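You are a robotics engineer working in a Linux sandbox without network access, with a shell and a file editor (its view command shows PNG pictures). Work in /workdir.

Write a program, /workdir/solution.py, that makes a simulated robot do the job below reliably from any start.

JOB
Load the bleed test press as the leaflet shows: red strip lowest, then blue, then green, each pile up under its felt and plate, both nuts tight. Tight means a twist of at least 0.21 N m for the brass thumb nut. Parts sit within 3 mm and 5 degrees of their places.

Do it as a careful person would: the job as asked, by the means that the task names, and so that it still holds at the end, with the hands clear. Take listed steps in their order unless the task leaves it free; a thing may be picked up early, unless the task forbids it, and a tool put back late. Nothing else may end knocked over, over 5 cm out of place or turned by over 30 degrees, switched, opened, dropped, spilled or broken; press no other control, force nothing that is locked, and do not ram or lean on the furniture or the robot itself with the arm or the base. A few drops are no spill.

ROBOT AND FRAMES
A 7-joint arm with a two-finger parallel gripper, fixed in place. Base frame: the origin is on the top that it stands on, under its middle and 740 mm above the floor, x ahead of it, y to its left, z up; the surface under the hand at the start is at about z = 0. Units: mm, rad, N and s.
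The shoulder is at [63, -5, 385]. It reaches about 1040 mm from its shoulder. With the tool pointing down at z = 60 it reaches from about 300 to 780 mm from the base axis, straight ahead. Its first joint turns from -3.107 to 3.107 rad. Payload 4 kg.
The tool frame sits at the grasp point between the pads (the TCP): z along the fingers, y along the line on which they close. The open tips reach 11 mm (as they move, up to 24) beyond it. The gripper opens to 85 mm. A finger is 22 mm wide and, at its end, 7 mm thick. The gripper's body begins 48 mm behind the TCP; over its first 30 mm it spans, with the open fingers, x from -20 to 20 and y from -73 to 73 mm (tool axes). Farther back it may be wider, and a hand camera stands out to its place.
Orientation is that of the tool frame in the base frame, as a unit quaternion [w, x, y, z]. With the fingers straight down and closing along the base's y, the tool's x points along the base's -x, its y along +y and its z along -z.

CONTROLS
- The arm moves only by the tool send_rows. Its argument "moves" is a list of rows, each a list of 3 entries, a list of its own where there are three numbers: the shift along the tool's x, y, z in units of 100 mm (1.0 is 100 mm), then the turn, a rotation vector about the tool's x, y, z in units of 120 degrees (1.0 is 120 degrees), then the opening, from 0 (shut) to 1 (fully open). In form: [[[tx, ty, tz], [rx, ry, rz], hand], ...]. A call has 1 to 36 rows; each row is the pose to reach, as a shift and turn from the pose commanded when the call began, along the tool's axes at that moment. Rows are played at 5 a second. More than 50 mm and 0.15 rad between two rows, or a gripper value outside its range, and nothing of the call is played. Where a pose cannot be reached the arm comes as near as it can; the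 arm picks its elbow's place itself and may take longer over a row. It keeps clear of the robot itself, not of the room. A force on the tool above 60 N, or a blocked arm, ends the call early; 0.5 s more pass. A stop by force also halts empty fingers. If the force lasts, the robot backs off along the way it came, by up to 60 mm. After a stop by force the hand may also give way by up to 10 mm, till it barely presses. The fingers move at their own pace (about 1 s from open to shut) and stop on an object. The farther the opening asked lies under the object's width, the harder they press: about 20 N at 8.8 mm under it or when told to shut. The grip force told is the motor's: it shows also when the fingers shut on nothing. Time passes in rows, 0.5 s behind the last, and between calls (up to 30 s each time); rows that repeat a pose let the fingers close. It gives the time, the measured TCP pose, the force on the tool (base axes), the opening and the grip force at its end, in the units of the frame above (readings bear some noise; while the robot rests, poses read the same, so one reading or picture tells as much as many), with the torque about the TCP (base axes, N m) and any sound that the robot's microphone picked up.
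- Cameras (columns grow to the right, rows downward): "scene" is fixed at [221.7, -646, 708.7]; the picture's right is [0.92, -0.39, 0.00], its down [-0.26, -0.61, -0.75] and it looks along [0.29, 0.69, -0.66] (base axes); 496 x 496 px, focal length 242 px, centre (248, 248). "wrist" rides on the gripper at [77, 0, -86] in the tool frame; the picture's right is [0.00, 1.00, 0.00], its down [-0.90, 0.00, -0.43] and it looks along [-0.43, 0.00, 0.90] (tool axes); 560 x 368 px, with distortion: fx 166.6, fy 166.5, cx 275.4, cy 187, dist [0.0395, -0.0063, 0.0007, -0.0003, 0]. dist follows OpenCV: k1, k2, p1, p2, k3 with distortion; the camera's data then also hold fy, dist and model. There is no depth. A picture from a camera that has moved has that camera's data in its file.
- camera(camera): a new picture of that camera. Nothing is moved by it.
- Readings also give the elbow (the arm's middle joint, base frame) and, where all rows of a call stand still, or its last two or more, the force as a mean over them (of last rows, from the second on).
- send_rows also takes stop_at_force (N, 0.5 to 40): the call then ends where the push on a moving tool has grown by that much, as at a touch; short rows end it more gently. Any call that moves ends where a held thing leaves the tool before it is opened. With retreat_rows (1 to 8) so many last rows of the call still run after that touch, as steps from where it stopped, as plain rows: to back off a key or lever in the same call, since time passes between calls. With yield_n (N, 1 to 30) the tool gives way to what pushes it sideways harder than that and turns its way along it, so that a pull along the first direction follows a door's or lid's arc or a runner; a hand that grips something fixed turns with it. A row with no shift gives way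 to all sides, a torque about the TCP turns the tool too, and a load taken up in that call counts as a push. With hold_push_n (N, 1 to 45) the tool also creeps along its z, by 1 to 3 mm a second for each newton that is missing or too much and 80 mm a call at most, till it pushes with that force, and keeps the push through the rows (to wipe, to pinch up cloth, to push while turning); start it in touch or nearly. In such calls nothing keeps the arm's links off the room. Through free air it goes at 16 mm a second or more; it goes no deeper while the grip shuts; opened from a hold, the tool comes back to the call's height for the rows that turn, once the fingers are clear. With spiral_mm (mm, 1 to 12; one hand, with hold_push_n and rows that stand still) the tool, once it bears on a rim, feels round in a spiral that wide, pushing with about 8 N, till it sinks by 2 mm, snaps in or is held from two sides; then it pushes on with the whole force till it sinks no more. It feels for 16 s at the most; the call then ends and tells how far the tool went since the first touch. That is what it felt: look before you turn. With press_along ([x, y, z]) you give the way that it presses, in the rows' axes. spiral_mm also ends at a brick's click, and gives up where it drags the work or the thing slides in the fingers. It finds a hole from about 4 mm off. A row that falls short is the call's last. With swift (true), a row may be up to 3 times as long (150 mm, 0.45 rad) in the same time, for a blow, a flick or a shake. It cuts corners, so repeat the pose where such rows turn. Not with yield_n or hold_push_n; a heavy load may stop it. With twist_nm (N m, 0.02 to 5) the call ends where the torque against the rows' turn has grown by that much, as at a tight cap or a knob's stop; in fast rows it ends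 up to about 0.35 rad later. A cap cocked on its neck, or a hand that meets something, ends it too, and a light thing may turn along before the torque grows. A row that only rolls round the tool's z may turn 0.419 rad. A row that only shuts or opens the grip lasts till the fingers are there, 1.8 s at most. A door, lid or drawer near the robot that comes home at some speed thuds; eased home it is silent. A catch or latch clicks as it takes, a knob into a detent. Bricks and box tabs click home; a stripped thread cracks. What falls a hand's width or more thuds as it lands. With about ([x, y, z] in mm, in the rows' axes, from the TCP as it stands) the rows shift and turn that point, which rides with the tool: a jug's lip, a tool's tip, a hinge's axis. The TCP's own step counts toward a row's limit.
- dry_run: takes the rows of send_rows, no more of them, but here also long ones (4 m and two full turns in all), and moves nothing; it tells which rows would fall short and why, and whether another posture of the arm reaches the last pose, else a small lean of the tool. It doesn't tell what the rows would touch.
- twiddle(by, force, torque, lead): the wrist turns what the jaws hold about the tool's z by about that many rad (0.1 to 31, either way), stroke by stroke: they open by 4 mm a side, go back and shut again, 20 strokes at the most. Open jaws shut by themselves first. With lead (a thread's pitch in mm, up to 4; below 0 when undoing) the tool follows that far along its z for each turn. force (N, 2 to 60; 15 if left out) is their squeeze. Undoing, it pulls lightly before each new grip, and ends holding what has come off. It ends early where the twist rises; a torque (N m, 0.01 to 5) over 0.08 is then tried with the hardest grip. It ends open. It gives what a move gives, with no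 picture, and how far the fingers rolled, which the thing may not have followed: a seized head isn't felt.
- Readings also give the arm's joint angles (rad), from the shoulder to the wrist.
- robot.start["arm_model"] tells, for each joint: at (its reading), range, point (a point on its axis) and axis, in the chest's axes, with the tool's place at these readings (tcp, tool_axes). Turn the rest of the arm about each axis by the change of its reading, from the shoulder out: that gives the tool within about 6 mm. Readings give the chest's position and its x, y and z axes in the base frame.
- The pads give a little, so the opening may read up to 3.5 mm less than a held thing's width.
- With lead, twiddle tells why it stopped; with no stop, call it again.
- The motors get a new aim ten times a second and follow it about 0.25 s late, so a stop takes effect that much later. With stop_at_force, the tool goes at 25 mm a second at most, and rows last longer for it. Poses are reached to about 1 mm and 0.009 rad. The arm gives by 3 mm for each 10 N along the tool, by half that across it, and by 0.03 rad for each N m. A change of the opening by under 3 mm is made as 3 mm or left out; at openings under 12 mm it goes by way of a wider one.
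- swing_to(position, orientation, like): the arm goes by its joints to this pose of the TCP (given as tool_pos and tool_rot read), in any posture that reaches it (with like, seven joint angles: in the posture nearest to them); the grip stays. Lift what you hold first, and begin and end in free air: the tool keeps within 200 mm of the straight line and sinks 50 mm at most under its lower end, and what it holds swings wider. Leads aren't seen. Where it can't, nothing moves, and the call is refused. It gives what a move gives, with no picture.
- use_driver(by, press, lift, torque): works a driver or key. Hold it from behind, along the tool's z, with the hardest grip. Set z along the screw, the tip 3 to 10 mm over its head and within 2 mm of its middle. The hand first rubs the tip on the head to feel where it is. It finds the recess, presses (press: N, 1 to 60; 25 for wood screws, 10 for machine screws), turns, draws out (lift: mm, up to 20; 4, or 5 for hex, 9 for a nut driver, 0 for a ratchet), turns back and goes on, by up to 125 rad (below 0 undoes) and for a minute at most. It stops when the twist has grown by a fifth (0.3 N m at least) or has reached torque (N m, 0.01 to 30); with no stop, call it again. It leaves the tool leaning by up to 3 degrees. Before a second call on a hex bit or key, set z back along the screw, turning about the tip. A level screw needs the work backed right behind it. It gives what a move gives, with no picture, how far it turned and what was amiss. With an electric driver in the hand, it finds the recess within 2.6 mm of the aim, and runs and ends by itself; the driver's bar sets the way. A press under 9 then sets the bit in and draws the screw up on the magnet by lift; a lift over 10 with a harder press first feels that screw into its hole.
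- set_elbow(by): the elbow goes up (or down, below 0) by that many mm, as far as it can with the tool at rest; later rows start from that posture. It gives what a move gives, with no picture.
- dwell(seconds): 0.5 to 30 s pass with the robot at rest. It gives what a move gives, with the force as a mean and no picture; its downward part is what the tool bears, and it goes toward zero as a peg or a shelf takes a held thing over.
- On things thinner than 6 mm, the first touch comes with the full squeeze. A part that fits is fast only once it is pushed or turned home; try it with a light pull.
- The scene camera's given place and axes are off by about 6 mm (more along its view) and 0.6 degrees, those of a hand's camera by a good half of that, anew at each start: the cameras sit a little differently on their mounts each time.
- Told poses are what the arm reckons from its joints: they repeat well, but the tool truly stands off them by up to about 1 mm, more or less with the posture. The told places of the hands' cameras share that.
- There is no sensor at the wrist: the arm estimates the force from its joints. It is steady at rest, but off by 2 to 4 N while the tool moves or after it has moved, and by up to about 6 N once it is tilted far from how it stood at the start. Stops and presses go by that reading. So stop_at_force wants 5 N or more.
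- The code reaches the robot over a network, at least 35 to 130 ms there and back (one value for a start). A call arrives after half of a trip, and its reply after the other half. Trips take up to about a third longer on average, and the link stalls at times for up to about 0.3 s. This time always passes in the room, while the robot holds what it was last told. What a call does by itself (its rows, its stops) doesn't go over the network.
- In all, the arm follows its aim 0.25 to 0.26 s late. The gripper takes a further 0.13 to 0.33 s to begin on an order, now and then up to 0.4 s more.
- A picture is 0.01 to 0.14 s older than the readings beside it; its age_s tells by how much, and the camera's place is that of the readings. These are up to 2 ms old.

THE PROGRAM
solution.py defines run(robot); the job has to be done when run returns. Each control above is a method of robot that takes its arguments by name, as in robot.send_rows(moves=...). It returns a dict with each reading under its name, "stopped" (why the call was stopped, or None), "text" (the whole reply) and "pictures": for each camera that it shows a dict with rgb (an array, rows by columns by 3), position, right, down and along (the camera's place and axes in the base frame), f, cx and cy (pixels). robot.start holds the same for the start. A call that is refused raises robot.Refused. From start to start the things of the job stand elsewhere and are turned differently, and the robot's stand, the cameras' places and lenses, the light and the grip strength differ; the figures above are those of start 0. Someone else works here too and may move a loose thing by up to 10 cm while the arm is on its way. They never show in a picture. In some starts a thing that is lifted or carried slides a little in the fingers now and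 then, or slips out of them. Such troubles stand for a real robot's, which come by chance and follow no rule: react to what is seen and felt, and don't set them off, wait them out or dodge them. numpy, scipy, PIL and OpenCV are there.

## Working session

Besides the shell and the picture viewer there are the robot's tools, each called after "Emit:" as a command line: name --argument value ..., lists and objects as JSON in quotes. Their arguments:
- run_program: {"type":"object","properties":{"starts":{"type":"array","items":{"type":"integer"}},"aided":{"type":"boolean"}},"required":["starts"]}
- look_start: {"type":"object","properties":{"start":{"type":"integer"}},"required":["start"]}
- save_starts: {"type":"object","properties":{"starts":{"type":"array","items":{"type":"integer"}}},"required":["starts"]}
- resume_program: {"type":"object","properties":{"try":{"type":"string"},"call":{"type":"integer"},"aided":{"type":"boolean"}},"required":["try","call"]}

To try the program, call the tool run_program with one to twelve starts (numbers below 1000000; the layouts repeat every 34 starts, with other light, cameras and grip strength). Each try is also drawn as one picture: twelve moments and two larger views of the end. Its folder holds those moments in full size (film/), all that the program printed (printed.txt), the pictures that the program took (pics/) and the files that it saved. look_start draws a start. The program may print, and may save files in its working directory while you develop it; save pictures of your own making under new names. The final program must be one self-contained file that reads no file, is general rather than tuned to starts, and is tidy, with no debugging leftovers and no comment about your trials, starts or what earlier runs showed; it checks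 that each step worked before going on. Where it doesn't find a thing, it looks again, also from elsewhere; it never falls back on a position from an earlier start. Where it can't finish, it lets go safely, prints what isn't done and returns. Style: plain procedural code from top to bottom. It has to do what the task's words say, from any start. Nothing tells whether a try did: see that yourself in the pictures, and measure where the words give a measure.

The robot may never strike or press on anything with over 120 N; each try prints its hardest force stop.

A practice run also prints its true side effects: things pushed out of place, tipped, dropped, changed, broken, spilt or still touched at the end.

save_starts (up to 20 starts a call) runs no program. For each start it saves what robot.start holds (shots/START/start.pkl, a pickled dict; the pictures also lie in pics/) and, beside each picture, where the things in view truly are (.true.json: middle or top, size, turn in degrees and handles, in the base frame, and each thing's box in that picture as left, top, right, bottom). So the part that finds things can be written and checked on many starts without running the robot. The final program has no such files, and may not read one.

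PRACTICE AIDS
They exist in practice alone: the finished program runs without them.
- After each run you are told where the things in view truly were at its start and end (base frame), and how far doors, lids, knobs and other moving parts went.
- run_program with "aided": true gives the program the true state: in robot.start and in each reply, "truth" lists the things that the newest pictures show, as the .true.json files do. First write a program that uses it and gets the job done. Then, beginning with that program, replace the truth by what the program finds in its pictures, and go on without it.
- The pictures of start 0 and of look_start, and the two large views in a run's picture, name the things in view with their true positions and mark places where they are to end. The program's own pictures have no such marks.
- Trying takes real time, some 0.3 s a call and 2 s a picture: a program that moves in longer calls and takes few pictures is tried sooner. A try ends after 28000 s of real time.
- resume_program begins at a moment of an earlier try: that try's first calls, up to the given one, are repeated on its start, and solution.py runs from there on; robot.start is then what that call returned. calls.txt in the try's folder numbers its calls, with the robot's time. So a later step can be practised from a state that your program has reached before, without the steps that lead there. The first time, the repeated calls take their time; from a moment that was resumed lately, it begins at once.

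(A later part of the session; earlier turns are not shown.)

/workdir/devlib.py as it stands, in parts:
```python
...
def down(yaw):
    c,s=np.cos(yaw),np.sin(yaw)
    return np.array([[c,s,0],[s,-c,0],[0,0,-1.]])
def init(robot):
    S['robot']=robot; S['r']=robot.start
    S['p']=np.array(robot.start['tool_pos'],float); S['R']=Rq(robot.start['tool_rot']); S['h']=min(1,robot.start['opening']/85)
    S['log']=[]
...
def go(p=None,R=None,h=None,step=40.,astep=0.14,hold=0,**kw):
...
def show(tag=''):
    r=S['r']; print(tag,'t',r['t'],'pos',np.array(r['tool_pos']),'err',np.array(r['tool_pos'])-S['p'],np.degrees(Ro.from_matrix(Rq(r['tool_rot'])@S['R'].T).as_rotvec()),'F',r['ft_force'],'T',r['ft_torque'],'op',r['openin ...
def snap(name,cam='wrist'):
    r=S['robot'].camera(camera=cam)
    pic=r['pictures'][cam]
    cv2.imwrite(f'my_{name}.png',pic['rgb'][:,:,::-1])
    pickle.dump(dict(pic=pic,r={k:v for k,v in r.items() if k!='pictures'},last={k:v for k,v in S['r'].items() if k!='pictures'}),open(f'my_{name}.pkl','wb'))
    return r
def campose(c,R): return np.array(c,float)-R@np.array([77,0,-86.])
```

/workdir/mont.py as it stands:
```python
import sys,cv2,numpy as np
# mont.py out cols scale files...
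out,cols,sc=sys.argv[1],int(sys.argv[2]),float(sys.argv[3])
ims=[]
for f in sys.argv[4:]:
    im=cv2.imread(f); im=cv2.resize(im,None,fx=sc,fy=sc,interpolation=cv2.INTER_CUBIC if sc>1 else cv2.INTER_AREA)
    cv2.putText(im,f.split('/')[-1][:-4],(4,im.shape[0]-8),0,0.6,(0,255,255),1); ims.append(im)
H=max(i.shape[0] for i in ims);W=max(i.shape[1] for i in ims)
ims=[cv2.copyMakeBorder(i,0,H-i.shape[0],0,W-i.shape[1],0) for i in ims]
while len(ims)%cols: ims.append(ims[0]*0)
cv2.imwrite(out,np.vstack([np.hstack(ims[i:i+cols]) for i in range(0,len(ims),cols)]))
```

View /workdir/pics/a.png

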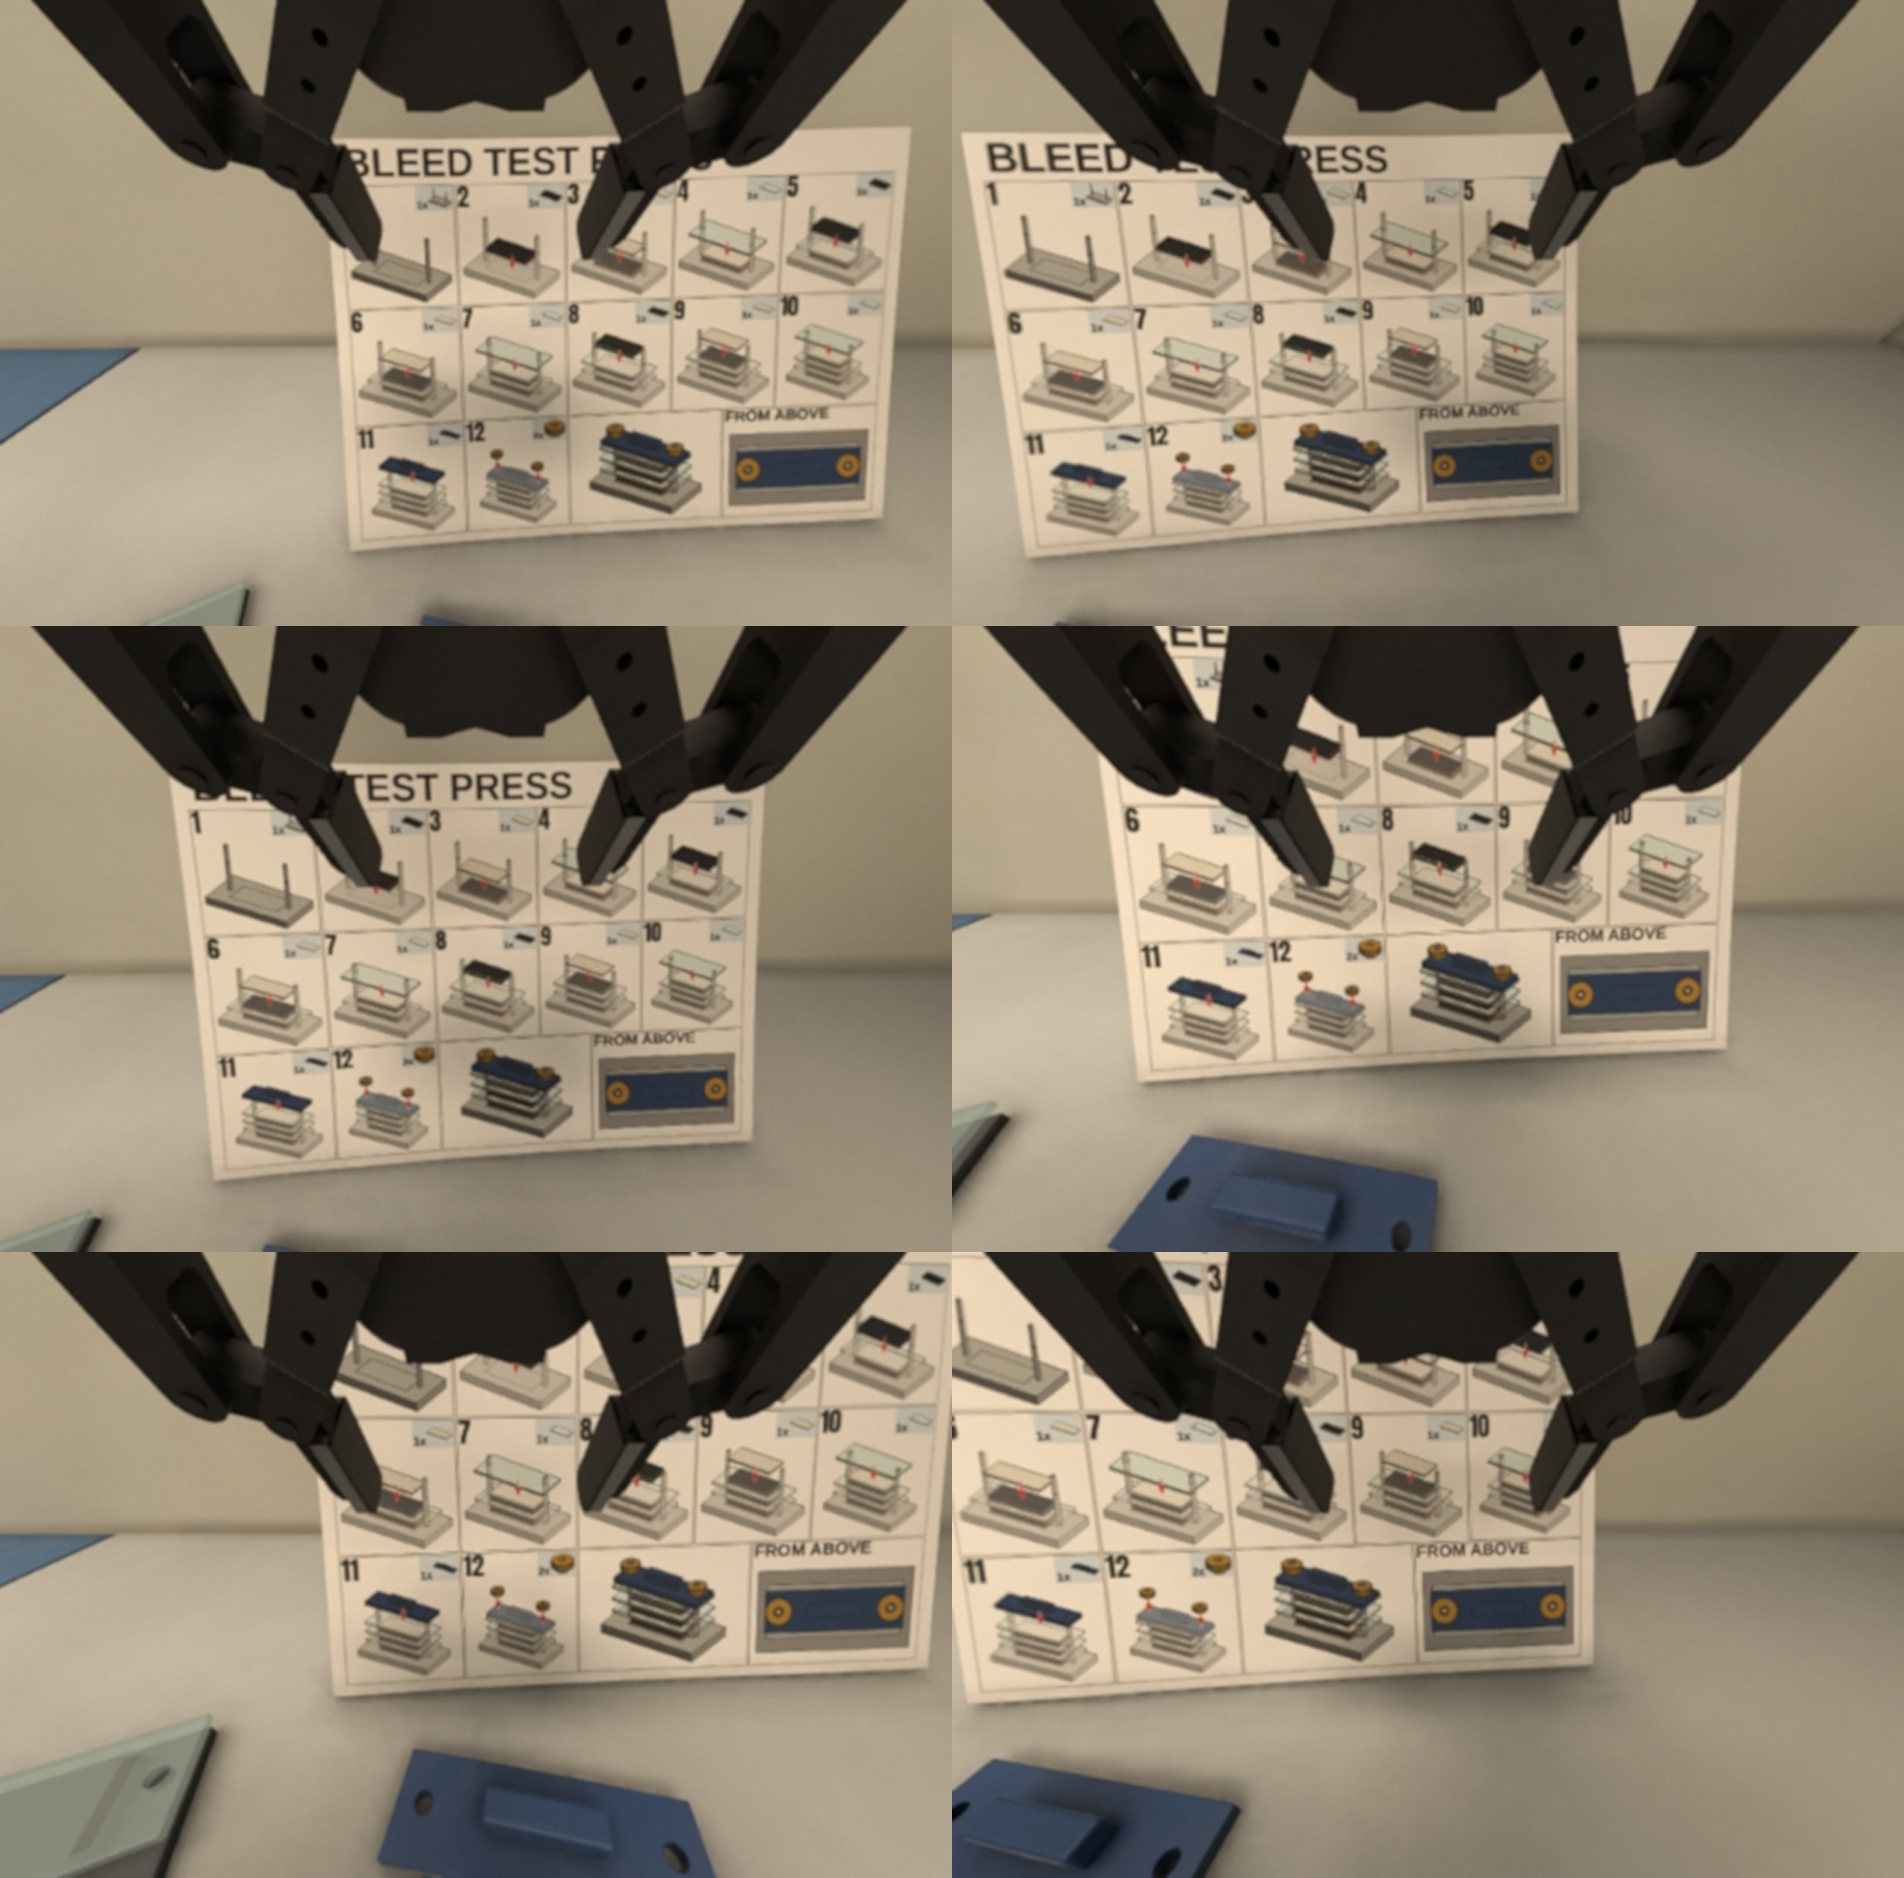

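View /workdir/pics/b.png

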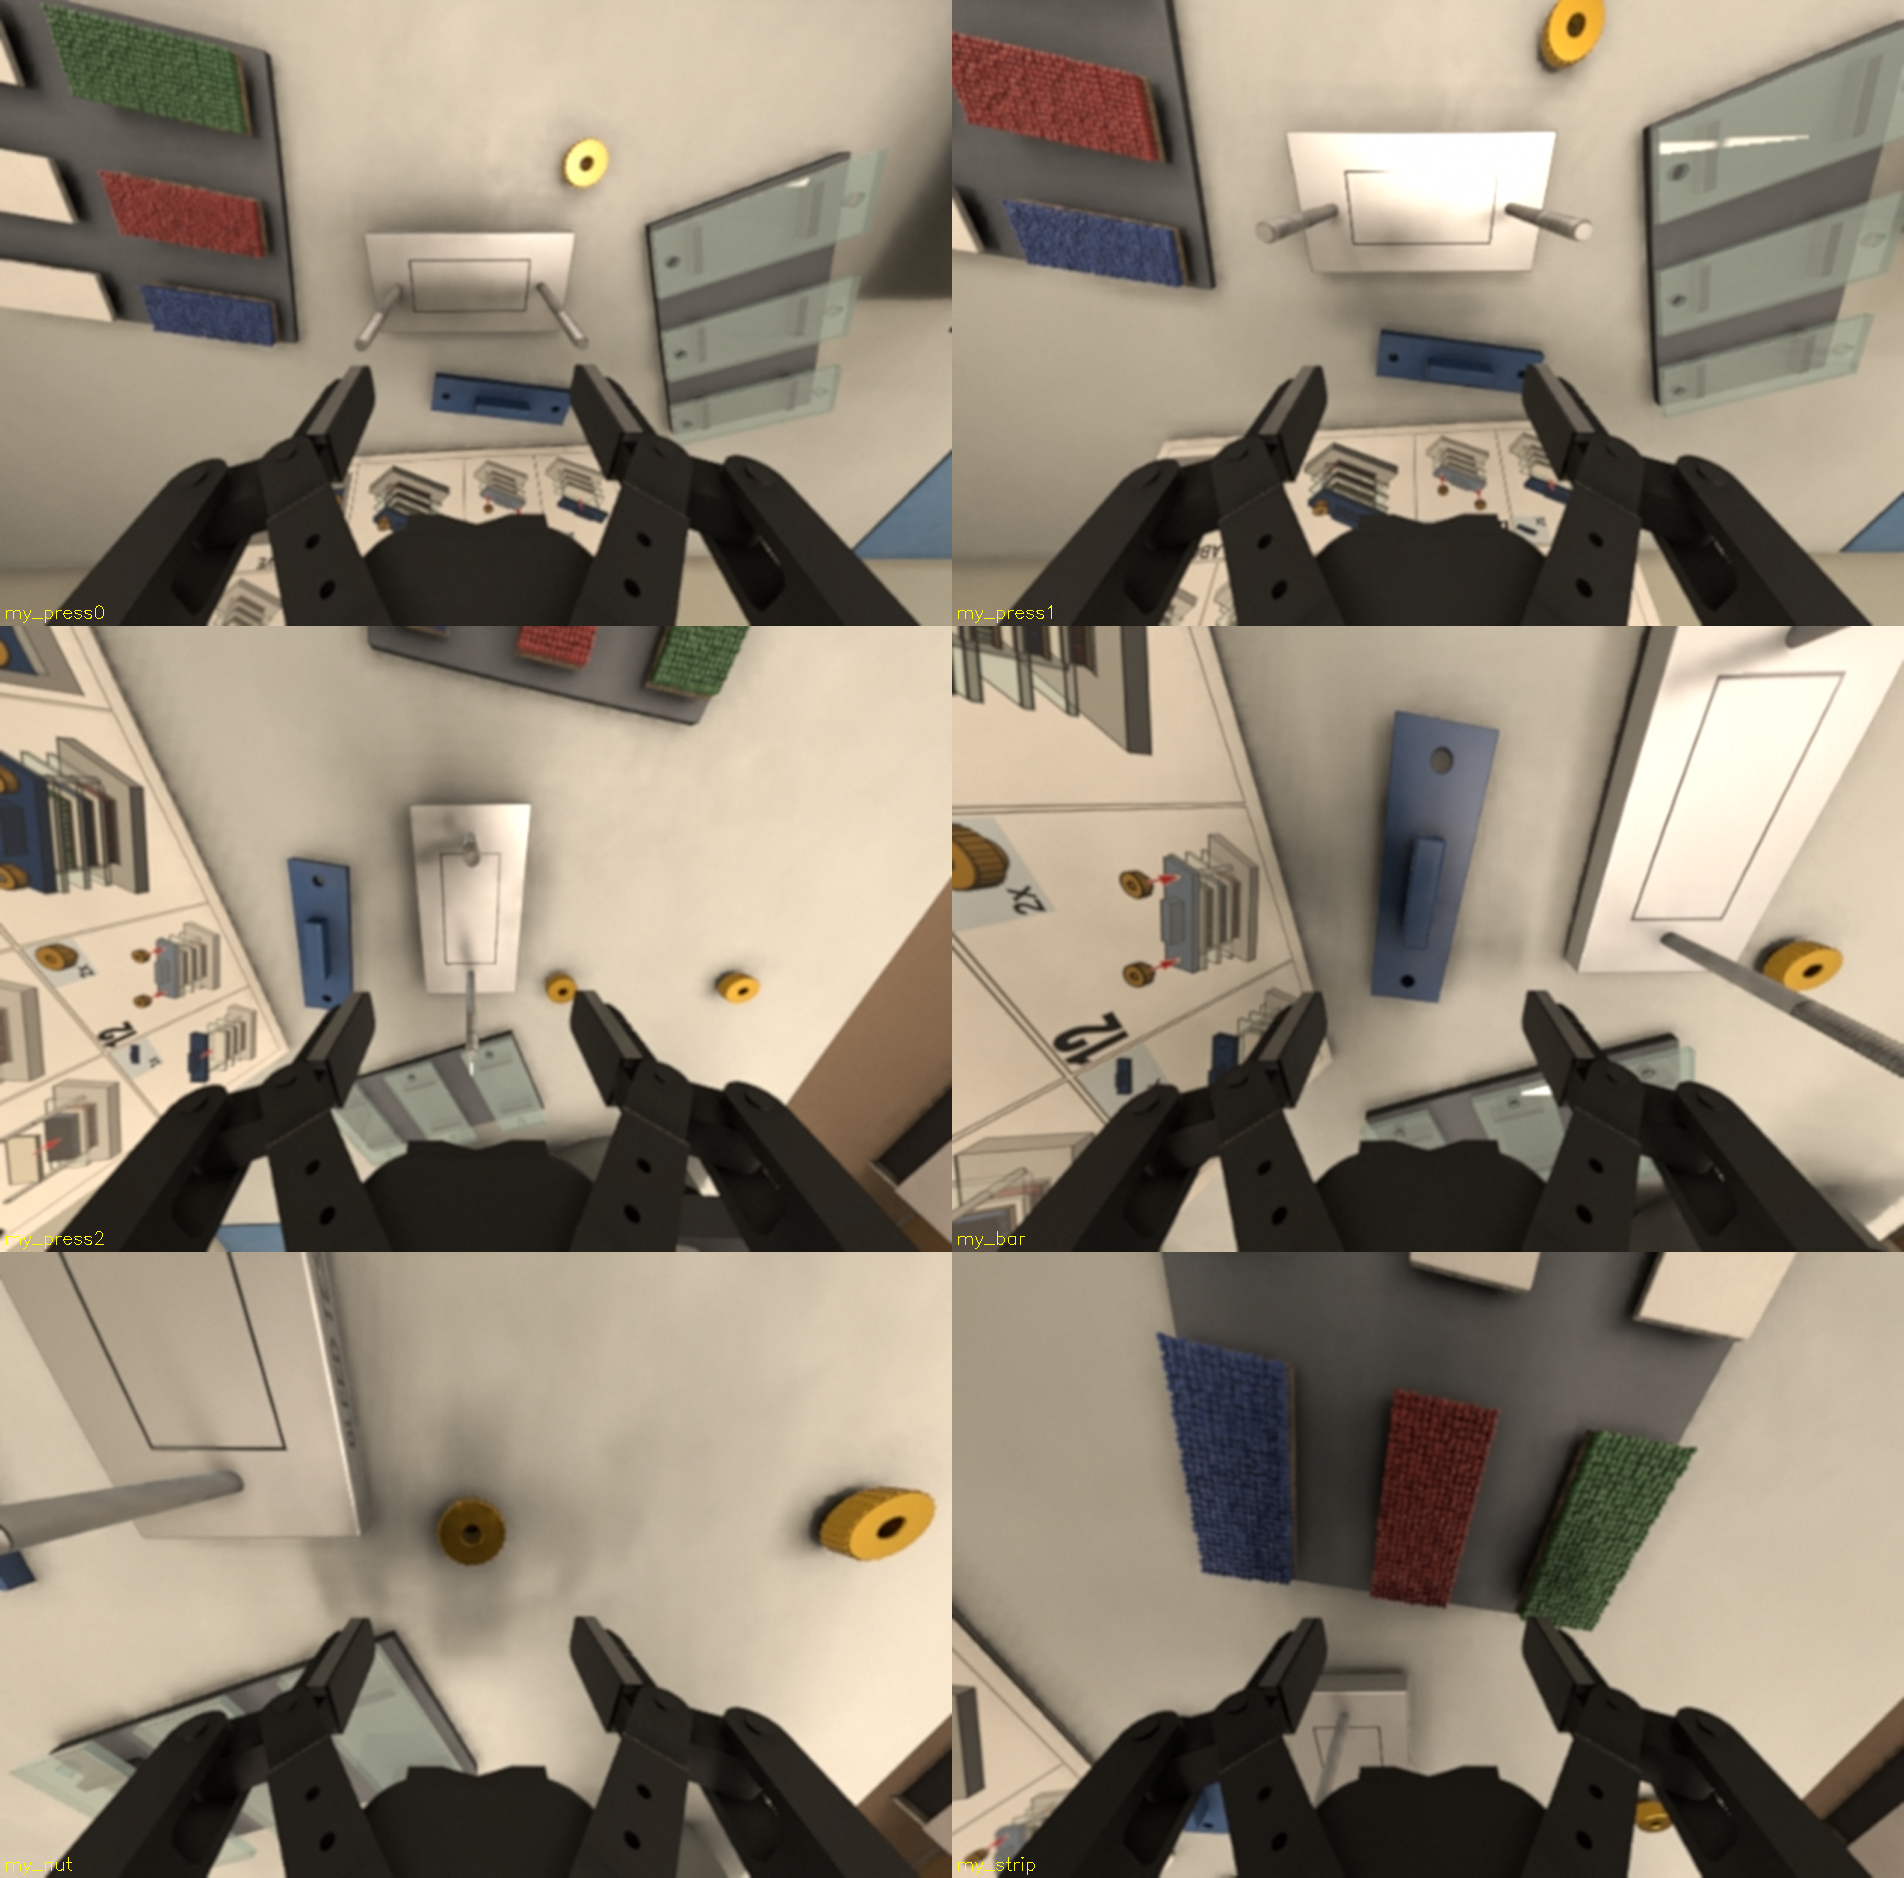

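View /workdir/pics/c.png

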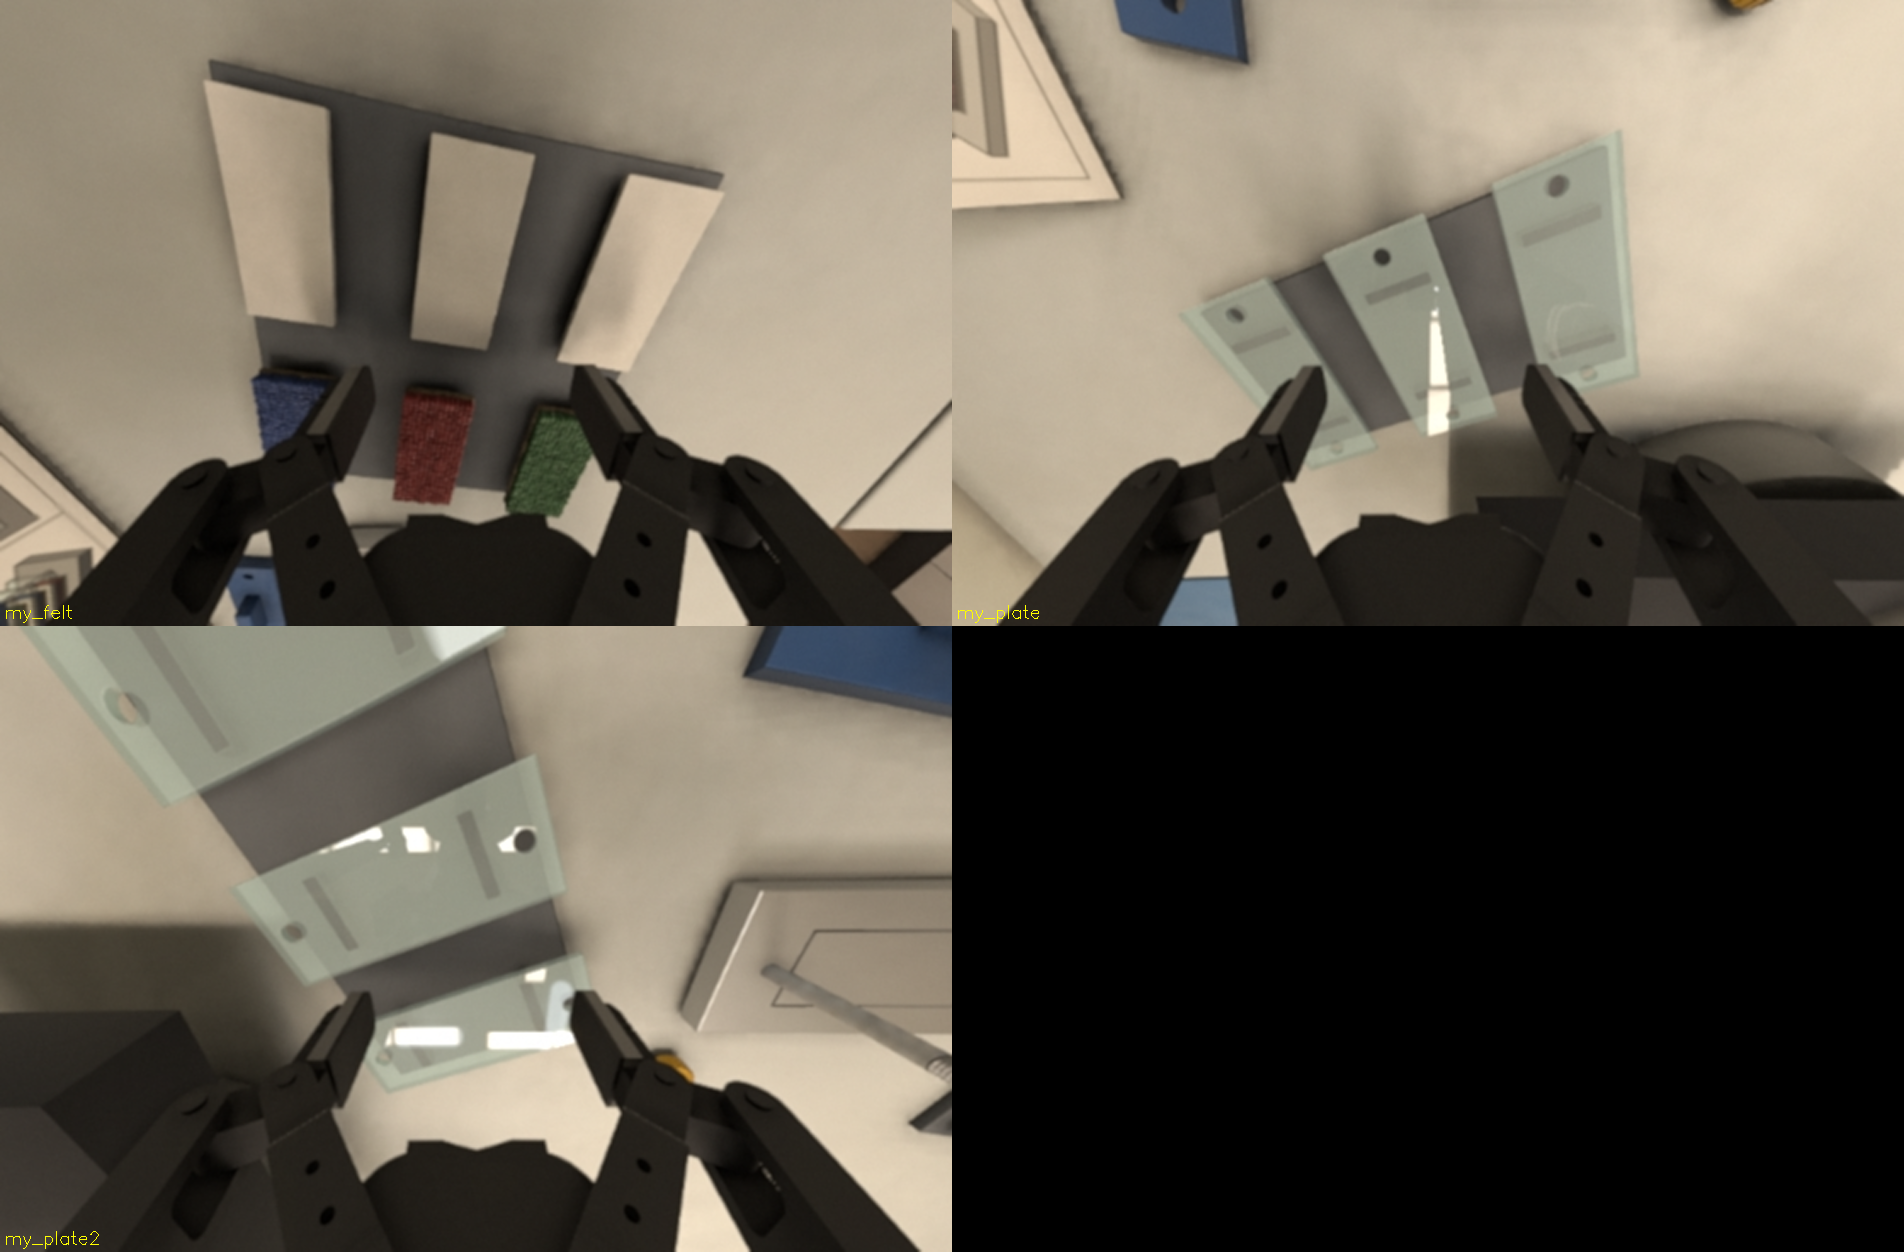

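```bash
cd /workdir; cat devlib.py > solution.py; cat >> solution.py <<'E'
def run(robot):
    init(robot)
    go([430,100,300],down(np.pi/2)); go([430,0,300],down(0))
    # calibration views of the press
    k=0
    for yaw,off,z in [(0,-40,150),(0,-90,135),(-np.pi/2,-50,135),(-np.pi/2,-80,135),(0,0,135),(np.pi/2,-50,135),(np.pi/2,-80,135),(np.pi*0.95,-50,135),(np.pi*0.75,-50,180)]:
        go([430+off*np.cos(yaw),200+off*np.sin(yaw),z],down(yaw)); show(); snap(f'cal{k}'); k+=1
    go([430,100,150],down(np.pi/2))
    # post close-up from the side
    R=Ro.from_rotvec([np.radians(-30),0,0]).as_matrix()@down(np.pi/2)
    go([430,0,150],down(0)); go([430,0,150],down(-np.pi/2))
    R=Ro.from_rotvec([np.radians(25),0,0]).as_matrix()@down(-np.pi/2)
    go(campose((480,60,130),R),R); show(); snap('side0')
    go([430,0,150],down(-np.pi/2))
    go([480,-50,60],down(0))
    for h in (1,0.8,0.66,0.47,0.33,0.15,0.0):
        go([480,-50,35],h=h,hold=4)
        r=go([480,-50,5],step=3,stop_at_force=6); show(f'touch {h}'); print(r['text'][:300])
        r=robot.dwell(seconds=0.5); print(r['tool_pos'],r['ft_force'])
        go([480,-50,35]); show('up'); snap(f'open{int(h*100)}')
    go([450,-150,250],h=1)
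    go([330,-400,430],down(np.radians(-23))); show(); snap('hand0','scene')
    go([330,-400,430],down(np.radians(-113))); show(); snap('hand1','scene')
    go([330,-400,430],down(np.radians(-113)),h=0.5,hold=4); show(); snap('hand2','scene')
    go([330,-400,430],down(np.radians(-23)),h=1)
    R=Ro.from_rotvec(np.array([0.92,-0.39,0])*np.radians(-40)).as_matrix()@down(np.radians(-23))
    go([290,-500,470],R); show(); snap('hand3','scene')
E
```

```text
(no output)
```

Emit:
run_program --starts '[0]' --aided true

```text
start 0: the program ran to its end; ended at 100 s after 72 calls; force stops 0; side effects: none; picture: runs/006_start0/film.png
truly, at the start (base frame, mm): red carpet strip middle [624.0, 146.0, 23.0], turned -11.0 degrees; white felt pad middle [731.0, 46.0, 19.0], turned -11.0 degrees; clear press plate middle [220.0, 160.0, 20.0], turned 21.0 degrees; blue carpet strip middle [639.0, 223.0, 23.0], turned -11.0 degrees; white felt pad middle [746.0, 123.0, 19.0], turned -11.0 degrees; clear press plate middle [188.0, 244.0, 20.0], turned 21.0 degrees; green carpet strip middle [610.0, 70.0, 23.0], turned -11.0 degrees; white felt pad middle [761.0, 200.0, 19.0], turned -11.0 degrees; clear press plate middle [156.0, 328.0, 20.0], turned 21.0 degrees; blue pressure bar middle [398.0, 330.0, 13.0], turned -9.0 degrees; brass thumb nut middle [350.0, 113.0, 8.0], turned 126.0 degrees; brass thumb nut middle [351.0, -50.0, 8.0], turned 64.0 degrees; leaflet middle [473.0, 505.0, 133.0], turned 3.0 degrees; bleed test press middle [430.0, 200.0, 55.0], turned 0.0 degrees; plate board middle [188.0, 244.0, 9.0], turned 21.0 degrees; specimen board middle [685.0, 135.0, 9.0], turned -11.0 degrees
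truly, at the end (base frame, mm): white felt pad middle [731.0, 46.0, 19.0], turned -11.0 degrees; clear press plate middle [220.0, 160.0, 20.0], turned 21.0 degrees; white felt pad middle [746.0, 123.0, 19.0], turned -11.0 degrees; clear press plate middle [188.0, 244.0, 20.0], turned 21.0 degrees; white felt pad middle [761.0, 200.0, 19.0], turned -11.0 degrees; clear press plate middle [156.0, 328.0, 20.0], turned 21.0 degrees; blue pressure bar middle [398.0, 330.0, 13.0], turned -9.0 degrees; brass thumb nut middle [350.0, 113.0, 8.0], turned 126.0 degrees; brass thumb nut middle [351.0, -50.0, 8.0], turned 64.0 degrees
err [-0.6 -0.6  0.2] [-0.11 -0.11 -0.  ] F [-1.2, 0.1, -0.2] T [0.06, -0.07, 0.09] op 28.5 0.1 q [-0.02  0.9   0.15  1.95 -0.38  0.32  0.48]
STOP stopped in row 6: the force on the tool changed by as much as was asked; the commanded pose now lies on the row's line, as far along as the tool got
touch 0.15 t 75.9 pos [479.7 -49.8  24.5] err [0. 0. 0.] [0. 0. 0.] F [0.2, 0.3, -0.7] T [0.04, 0.12, 0.18] op 12.5 0.1 q [-0.03  0.93  0.14  1.94 -0.39  0.29  0.48]
t: 75.9
tool_pos: [479.7, -49.8, 24.5]
tool_rot: [0.0, 1.0, 0.001, 0.0]
ft_force: [0.2, 0.3, -0.7]
ft_torque: [0.04, 0.12, 0.18]
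opening: 12.5
grip_force: 0.1
joint angles: [-0.028, 0.93, 0.136, 1.941, -0.386, 0.295, 0.483]
elbow: [398.1, -14.8, 635.0]
joints allow a turn about the tool's z of: [4.3
[479.7, -49.9, 24.5] [0.2, 0.5, -0.9]
up t 77.9 pos [479.9 -50.4  35.2] err [-0.1 -0.4  0.2] [ 0.   -0.11 -0.  ] F [-0.1, 0.0, -0.9] T [0.07, 0.01, 0.06] op 12.5 0.1 q [-0.02  0.9   0.15  1.95 -0.38  0.32  0.48]
STOP stopped in row 6: the force on the tool changed by as much as was asked; the commanded pose now lies on the row's line, as far along as the tool got
touch 0.0 t 81.8 pos [479.5 -51.   24.1] err [0. 0. 0.] [0. 0. 0.] F [0.0, 0.5, -0.6] T [-0.09, 0.04, 0.0] op 0.0 14.9 q [-0.03  0.93  0.13  1.94 -0.38  0.29  0.48]
t: 81.8
tool_pos: [479.5, -51.0, 24.1]
tool_rot: [0.0, 1.0, 0.001, 0.0]
ft_force: [0.0, 0.5, -0.6]
ft_torque: [-0.09, 0.04, 0.0]
opening: 0.0
grip_force: 14.9
joint angles: [-0.031, 0.932, 0.134, 1.941, -0.382, 0.293, 0.482]
elbow: [397.9, -16.0, 634.9]
joints allow a turn about the tool's z of: [4.
[479.6, -50.9, 24.1] [0.0, 0.6, -1.0]
up t 83.8 pos [480.6 -49.9  34.8] err [ 0.6  0.1 -0.2] [ 0.   -0.11 -0.  ] F [0.7, 0.1, -0.3] T [-0.07, 0.02, 0.01] op 0.0 14.7 q [-0.02  0.91  0.14  1.94 -0.38  0.32  0.47]
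 t 89.0 pos [ 330.3 -399.1  429. ] err [ 0.3  0.9 -1. ] [ 0.07 -0.25  0.04] F [-0.2, 0.4, -1.1] T [-0.05, 0.04, 0.03] op 85.0 0.0 q [-0.65  0.43  0.53  1.27 -0.22  1.49  0.76]
 t 92.9 pos [ 330.6 -400.1  430. ] err [ 0.6 -0.1  0. ] [ 0.  0. -0.] F [-0.7, 0.7, -2.2] T [0.0, -0.09, -0.09] op 85.0 0.0 q [-0.46  0.5   0.9   1.27 -0.39  1.54 -0.67]
 t 95.3 pos [ 330.6 -400.2  429.6] err [ 0.6 -0.2 -0.4] [ 0.  0. -0.] F [-0.7, 0.8, -2.0] T [-0.02, -0.09, -0.09] op 42.5 0.1 q [-0.46  0.5   0.9   1.27 -0.39  1.54 -0.67]
 t 100.3 pos [ 290.5 -499.5  469.3] err [ 0.5  0.5 -0.7] [ 0.11 -0.    0.03] F [0.6, 0.5, -2.0] T [-0.27, 0.08, 0.01] op 84.6 0.1 q [-0.29  0.38  0.74  1.5   0.39  1.    0.39]
```

```bash
cd /workdir; grep -E "^touch|^STOP|SHORT" runs/006_start0/printed.txt | cut -c1-200; cd runs/006_start0; python3 ../../mont.py ../../pics/a.png 2 2 my_hand0.png my_hand1.png my_hand2.png my_hand3.png; python3 ../../mont.py ../../pics/b.png 3 1.2 my_cal?.png my_side0.png my_open66.png my_open0.png
```

```text
STOP stopped in row 10: the force on the tool changed by as much as was asked; the commanded pose now lies on the row's line, as far along as the tool got
touch 1 t 44.6 pos [480.7 -49.3  10.9] err [0. 0. 0.] [0. 0. 0.] F [-0.5, 0.5, 2.1] T [0.0, -0.02, 0.1] op 85.0 0.2 q [-0.03  0.96  0.13  1.93 -0.41  0.28  0.51]
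STOP stopped in row 9: the force on the tool changed by as much as was asked; the commanded pose now lies on the row's line, as far along as the tool got
touch 0.8 t 51.5 pos [479.9 -50.   16.8] err [0. 0. 0.] [0. 0. 0.] F [-1.3, 0.4, 0.0] T [0.0, -0.11, 0.06] op 68.2 0.4 q [-0.03  0.95  0.13  1.94 -0.41  0.28  0.5 ]
STOP stopped in row 7: the force on the tool changed by as much as was asked; the commanded pose now lies on the row's line, as far along as the tool got
touch 0.66 t 57.7 pos [479.2 -49.9  19.7] err [0. 0. 0.] [0. 0. 0.] F [-0.2, -0.4, 1.6] T [-0.01, 0.1, 0.06] op 56.6 0.1 q [-0.03  0.94  0.13  1.94 -0.4   0.29  0.49]
STOP stopped in row 6: the force on the tool changed by as much as was asked; the commanded pose now lies on the row's line, as far along as the tool got
touch 0.47 t 63.7 pos [480.1 -49.8  22.5] err [0. 0. 0.] [0. 0. 0.] F [0.4, 0.1, 1.1] T [0.03, 0.14, 0.04] op 40.6 0.1 q [-0.03  0.94  0.14  1.94 -0.39  0.29  0.49]
STOP stopped in row 7: the force on the tool changed by as much as was asked; the commanded pose now lies on the row's line, as far along as the tool got
touch 0.33 t 69.8 pos [480.5 -50.1  23.8] err [0. 0. 0.] [0. 0. 0.] F [-0.8, 0.6, -0.3] T [-0.09, -0.09, 0.03] op 28.5 0.2 q [-0.03  0.93  0.14  1.94 -0.39  0.3   0.48]
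STOP stopped in row 6: the force on the tool changed by as much as was asked; the commanded pose now lies on the row's line, as far along as the tool got
touch 0.15 t 75.9 pos [479.7 -49.8  24.5] err [0. 0. 0.] [0. 0. 0.] F [0.2, 0.3, -0.7] T [0.04, 0.12, 0.18] op 12.5 0.1 q [-0.03  0.93  0.14  1.94 -0.39  0.29  0.48]
STOP stopped in row 6: the force on the tool changed by as much as was asked; the commanded pose now lies on the row's line, as far along as the tool got
touch 0.0 t 81.8 pos [479.5 -51.   24.1] err [0. 0. 0.] [0. 0. 0.] F [0.0, 0.5, -0.6] T [-0.09, 0.04, 0.0] op 0.0 14.9 q [-0.03  0.93  0.13  1.94 -0.38  0.29  0.48]
```

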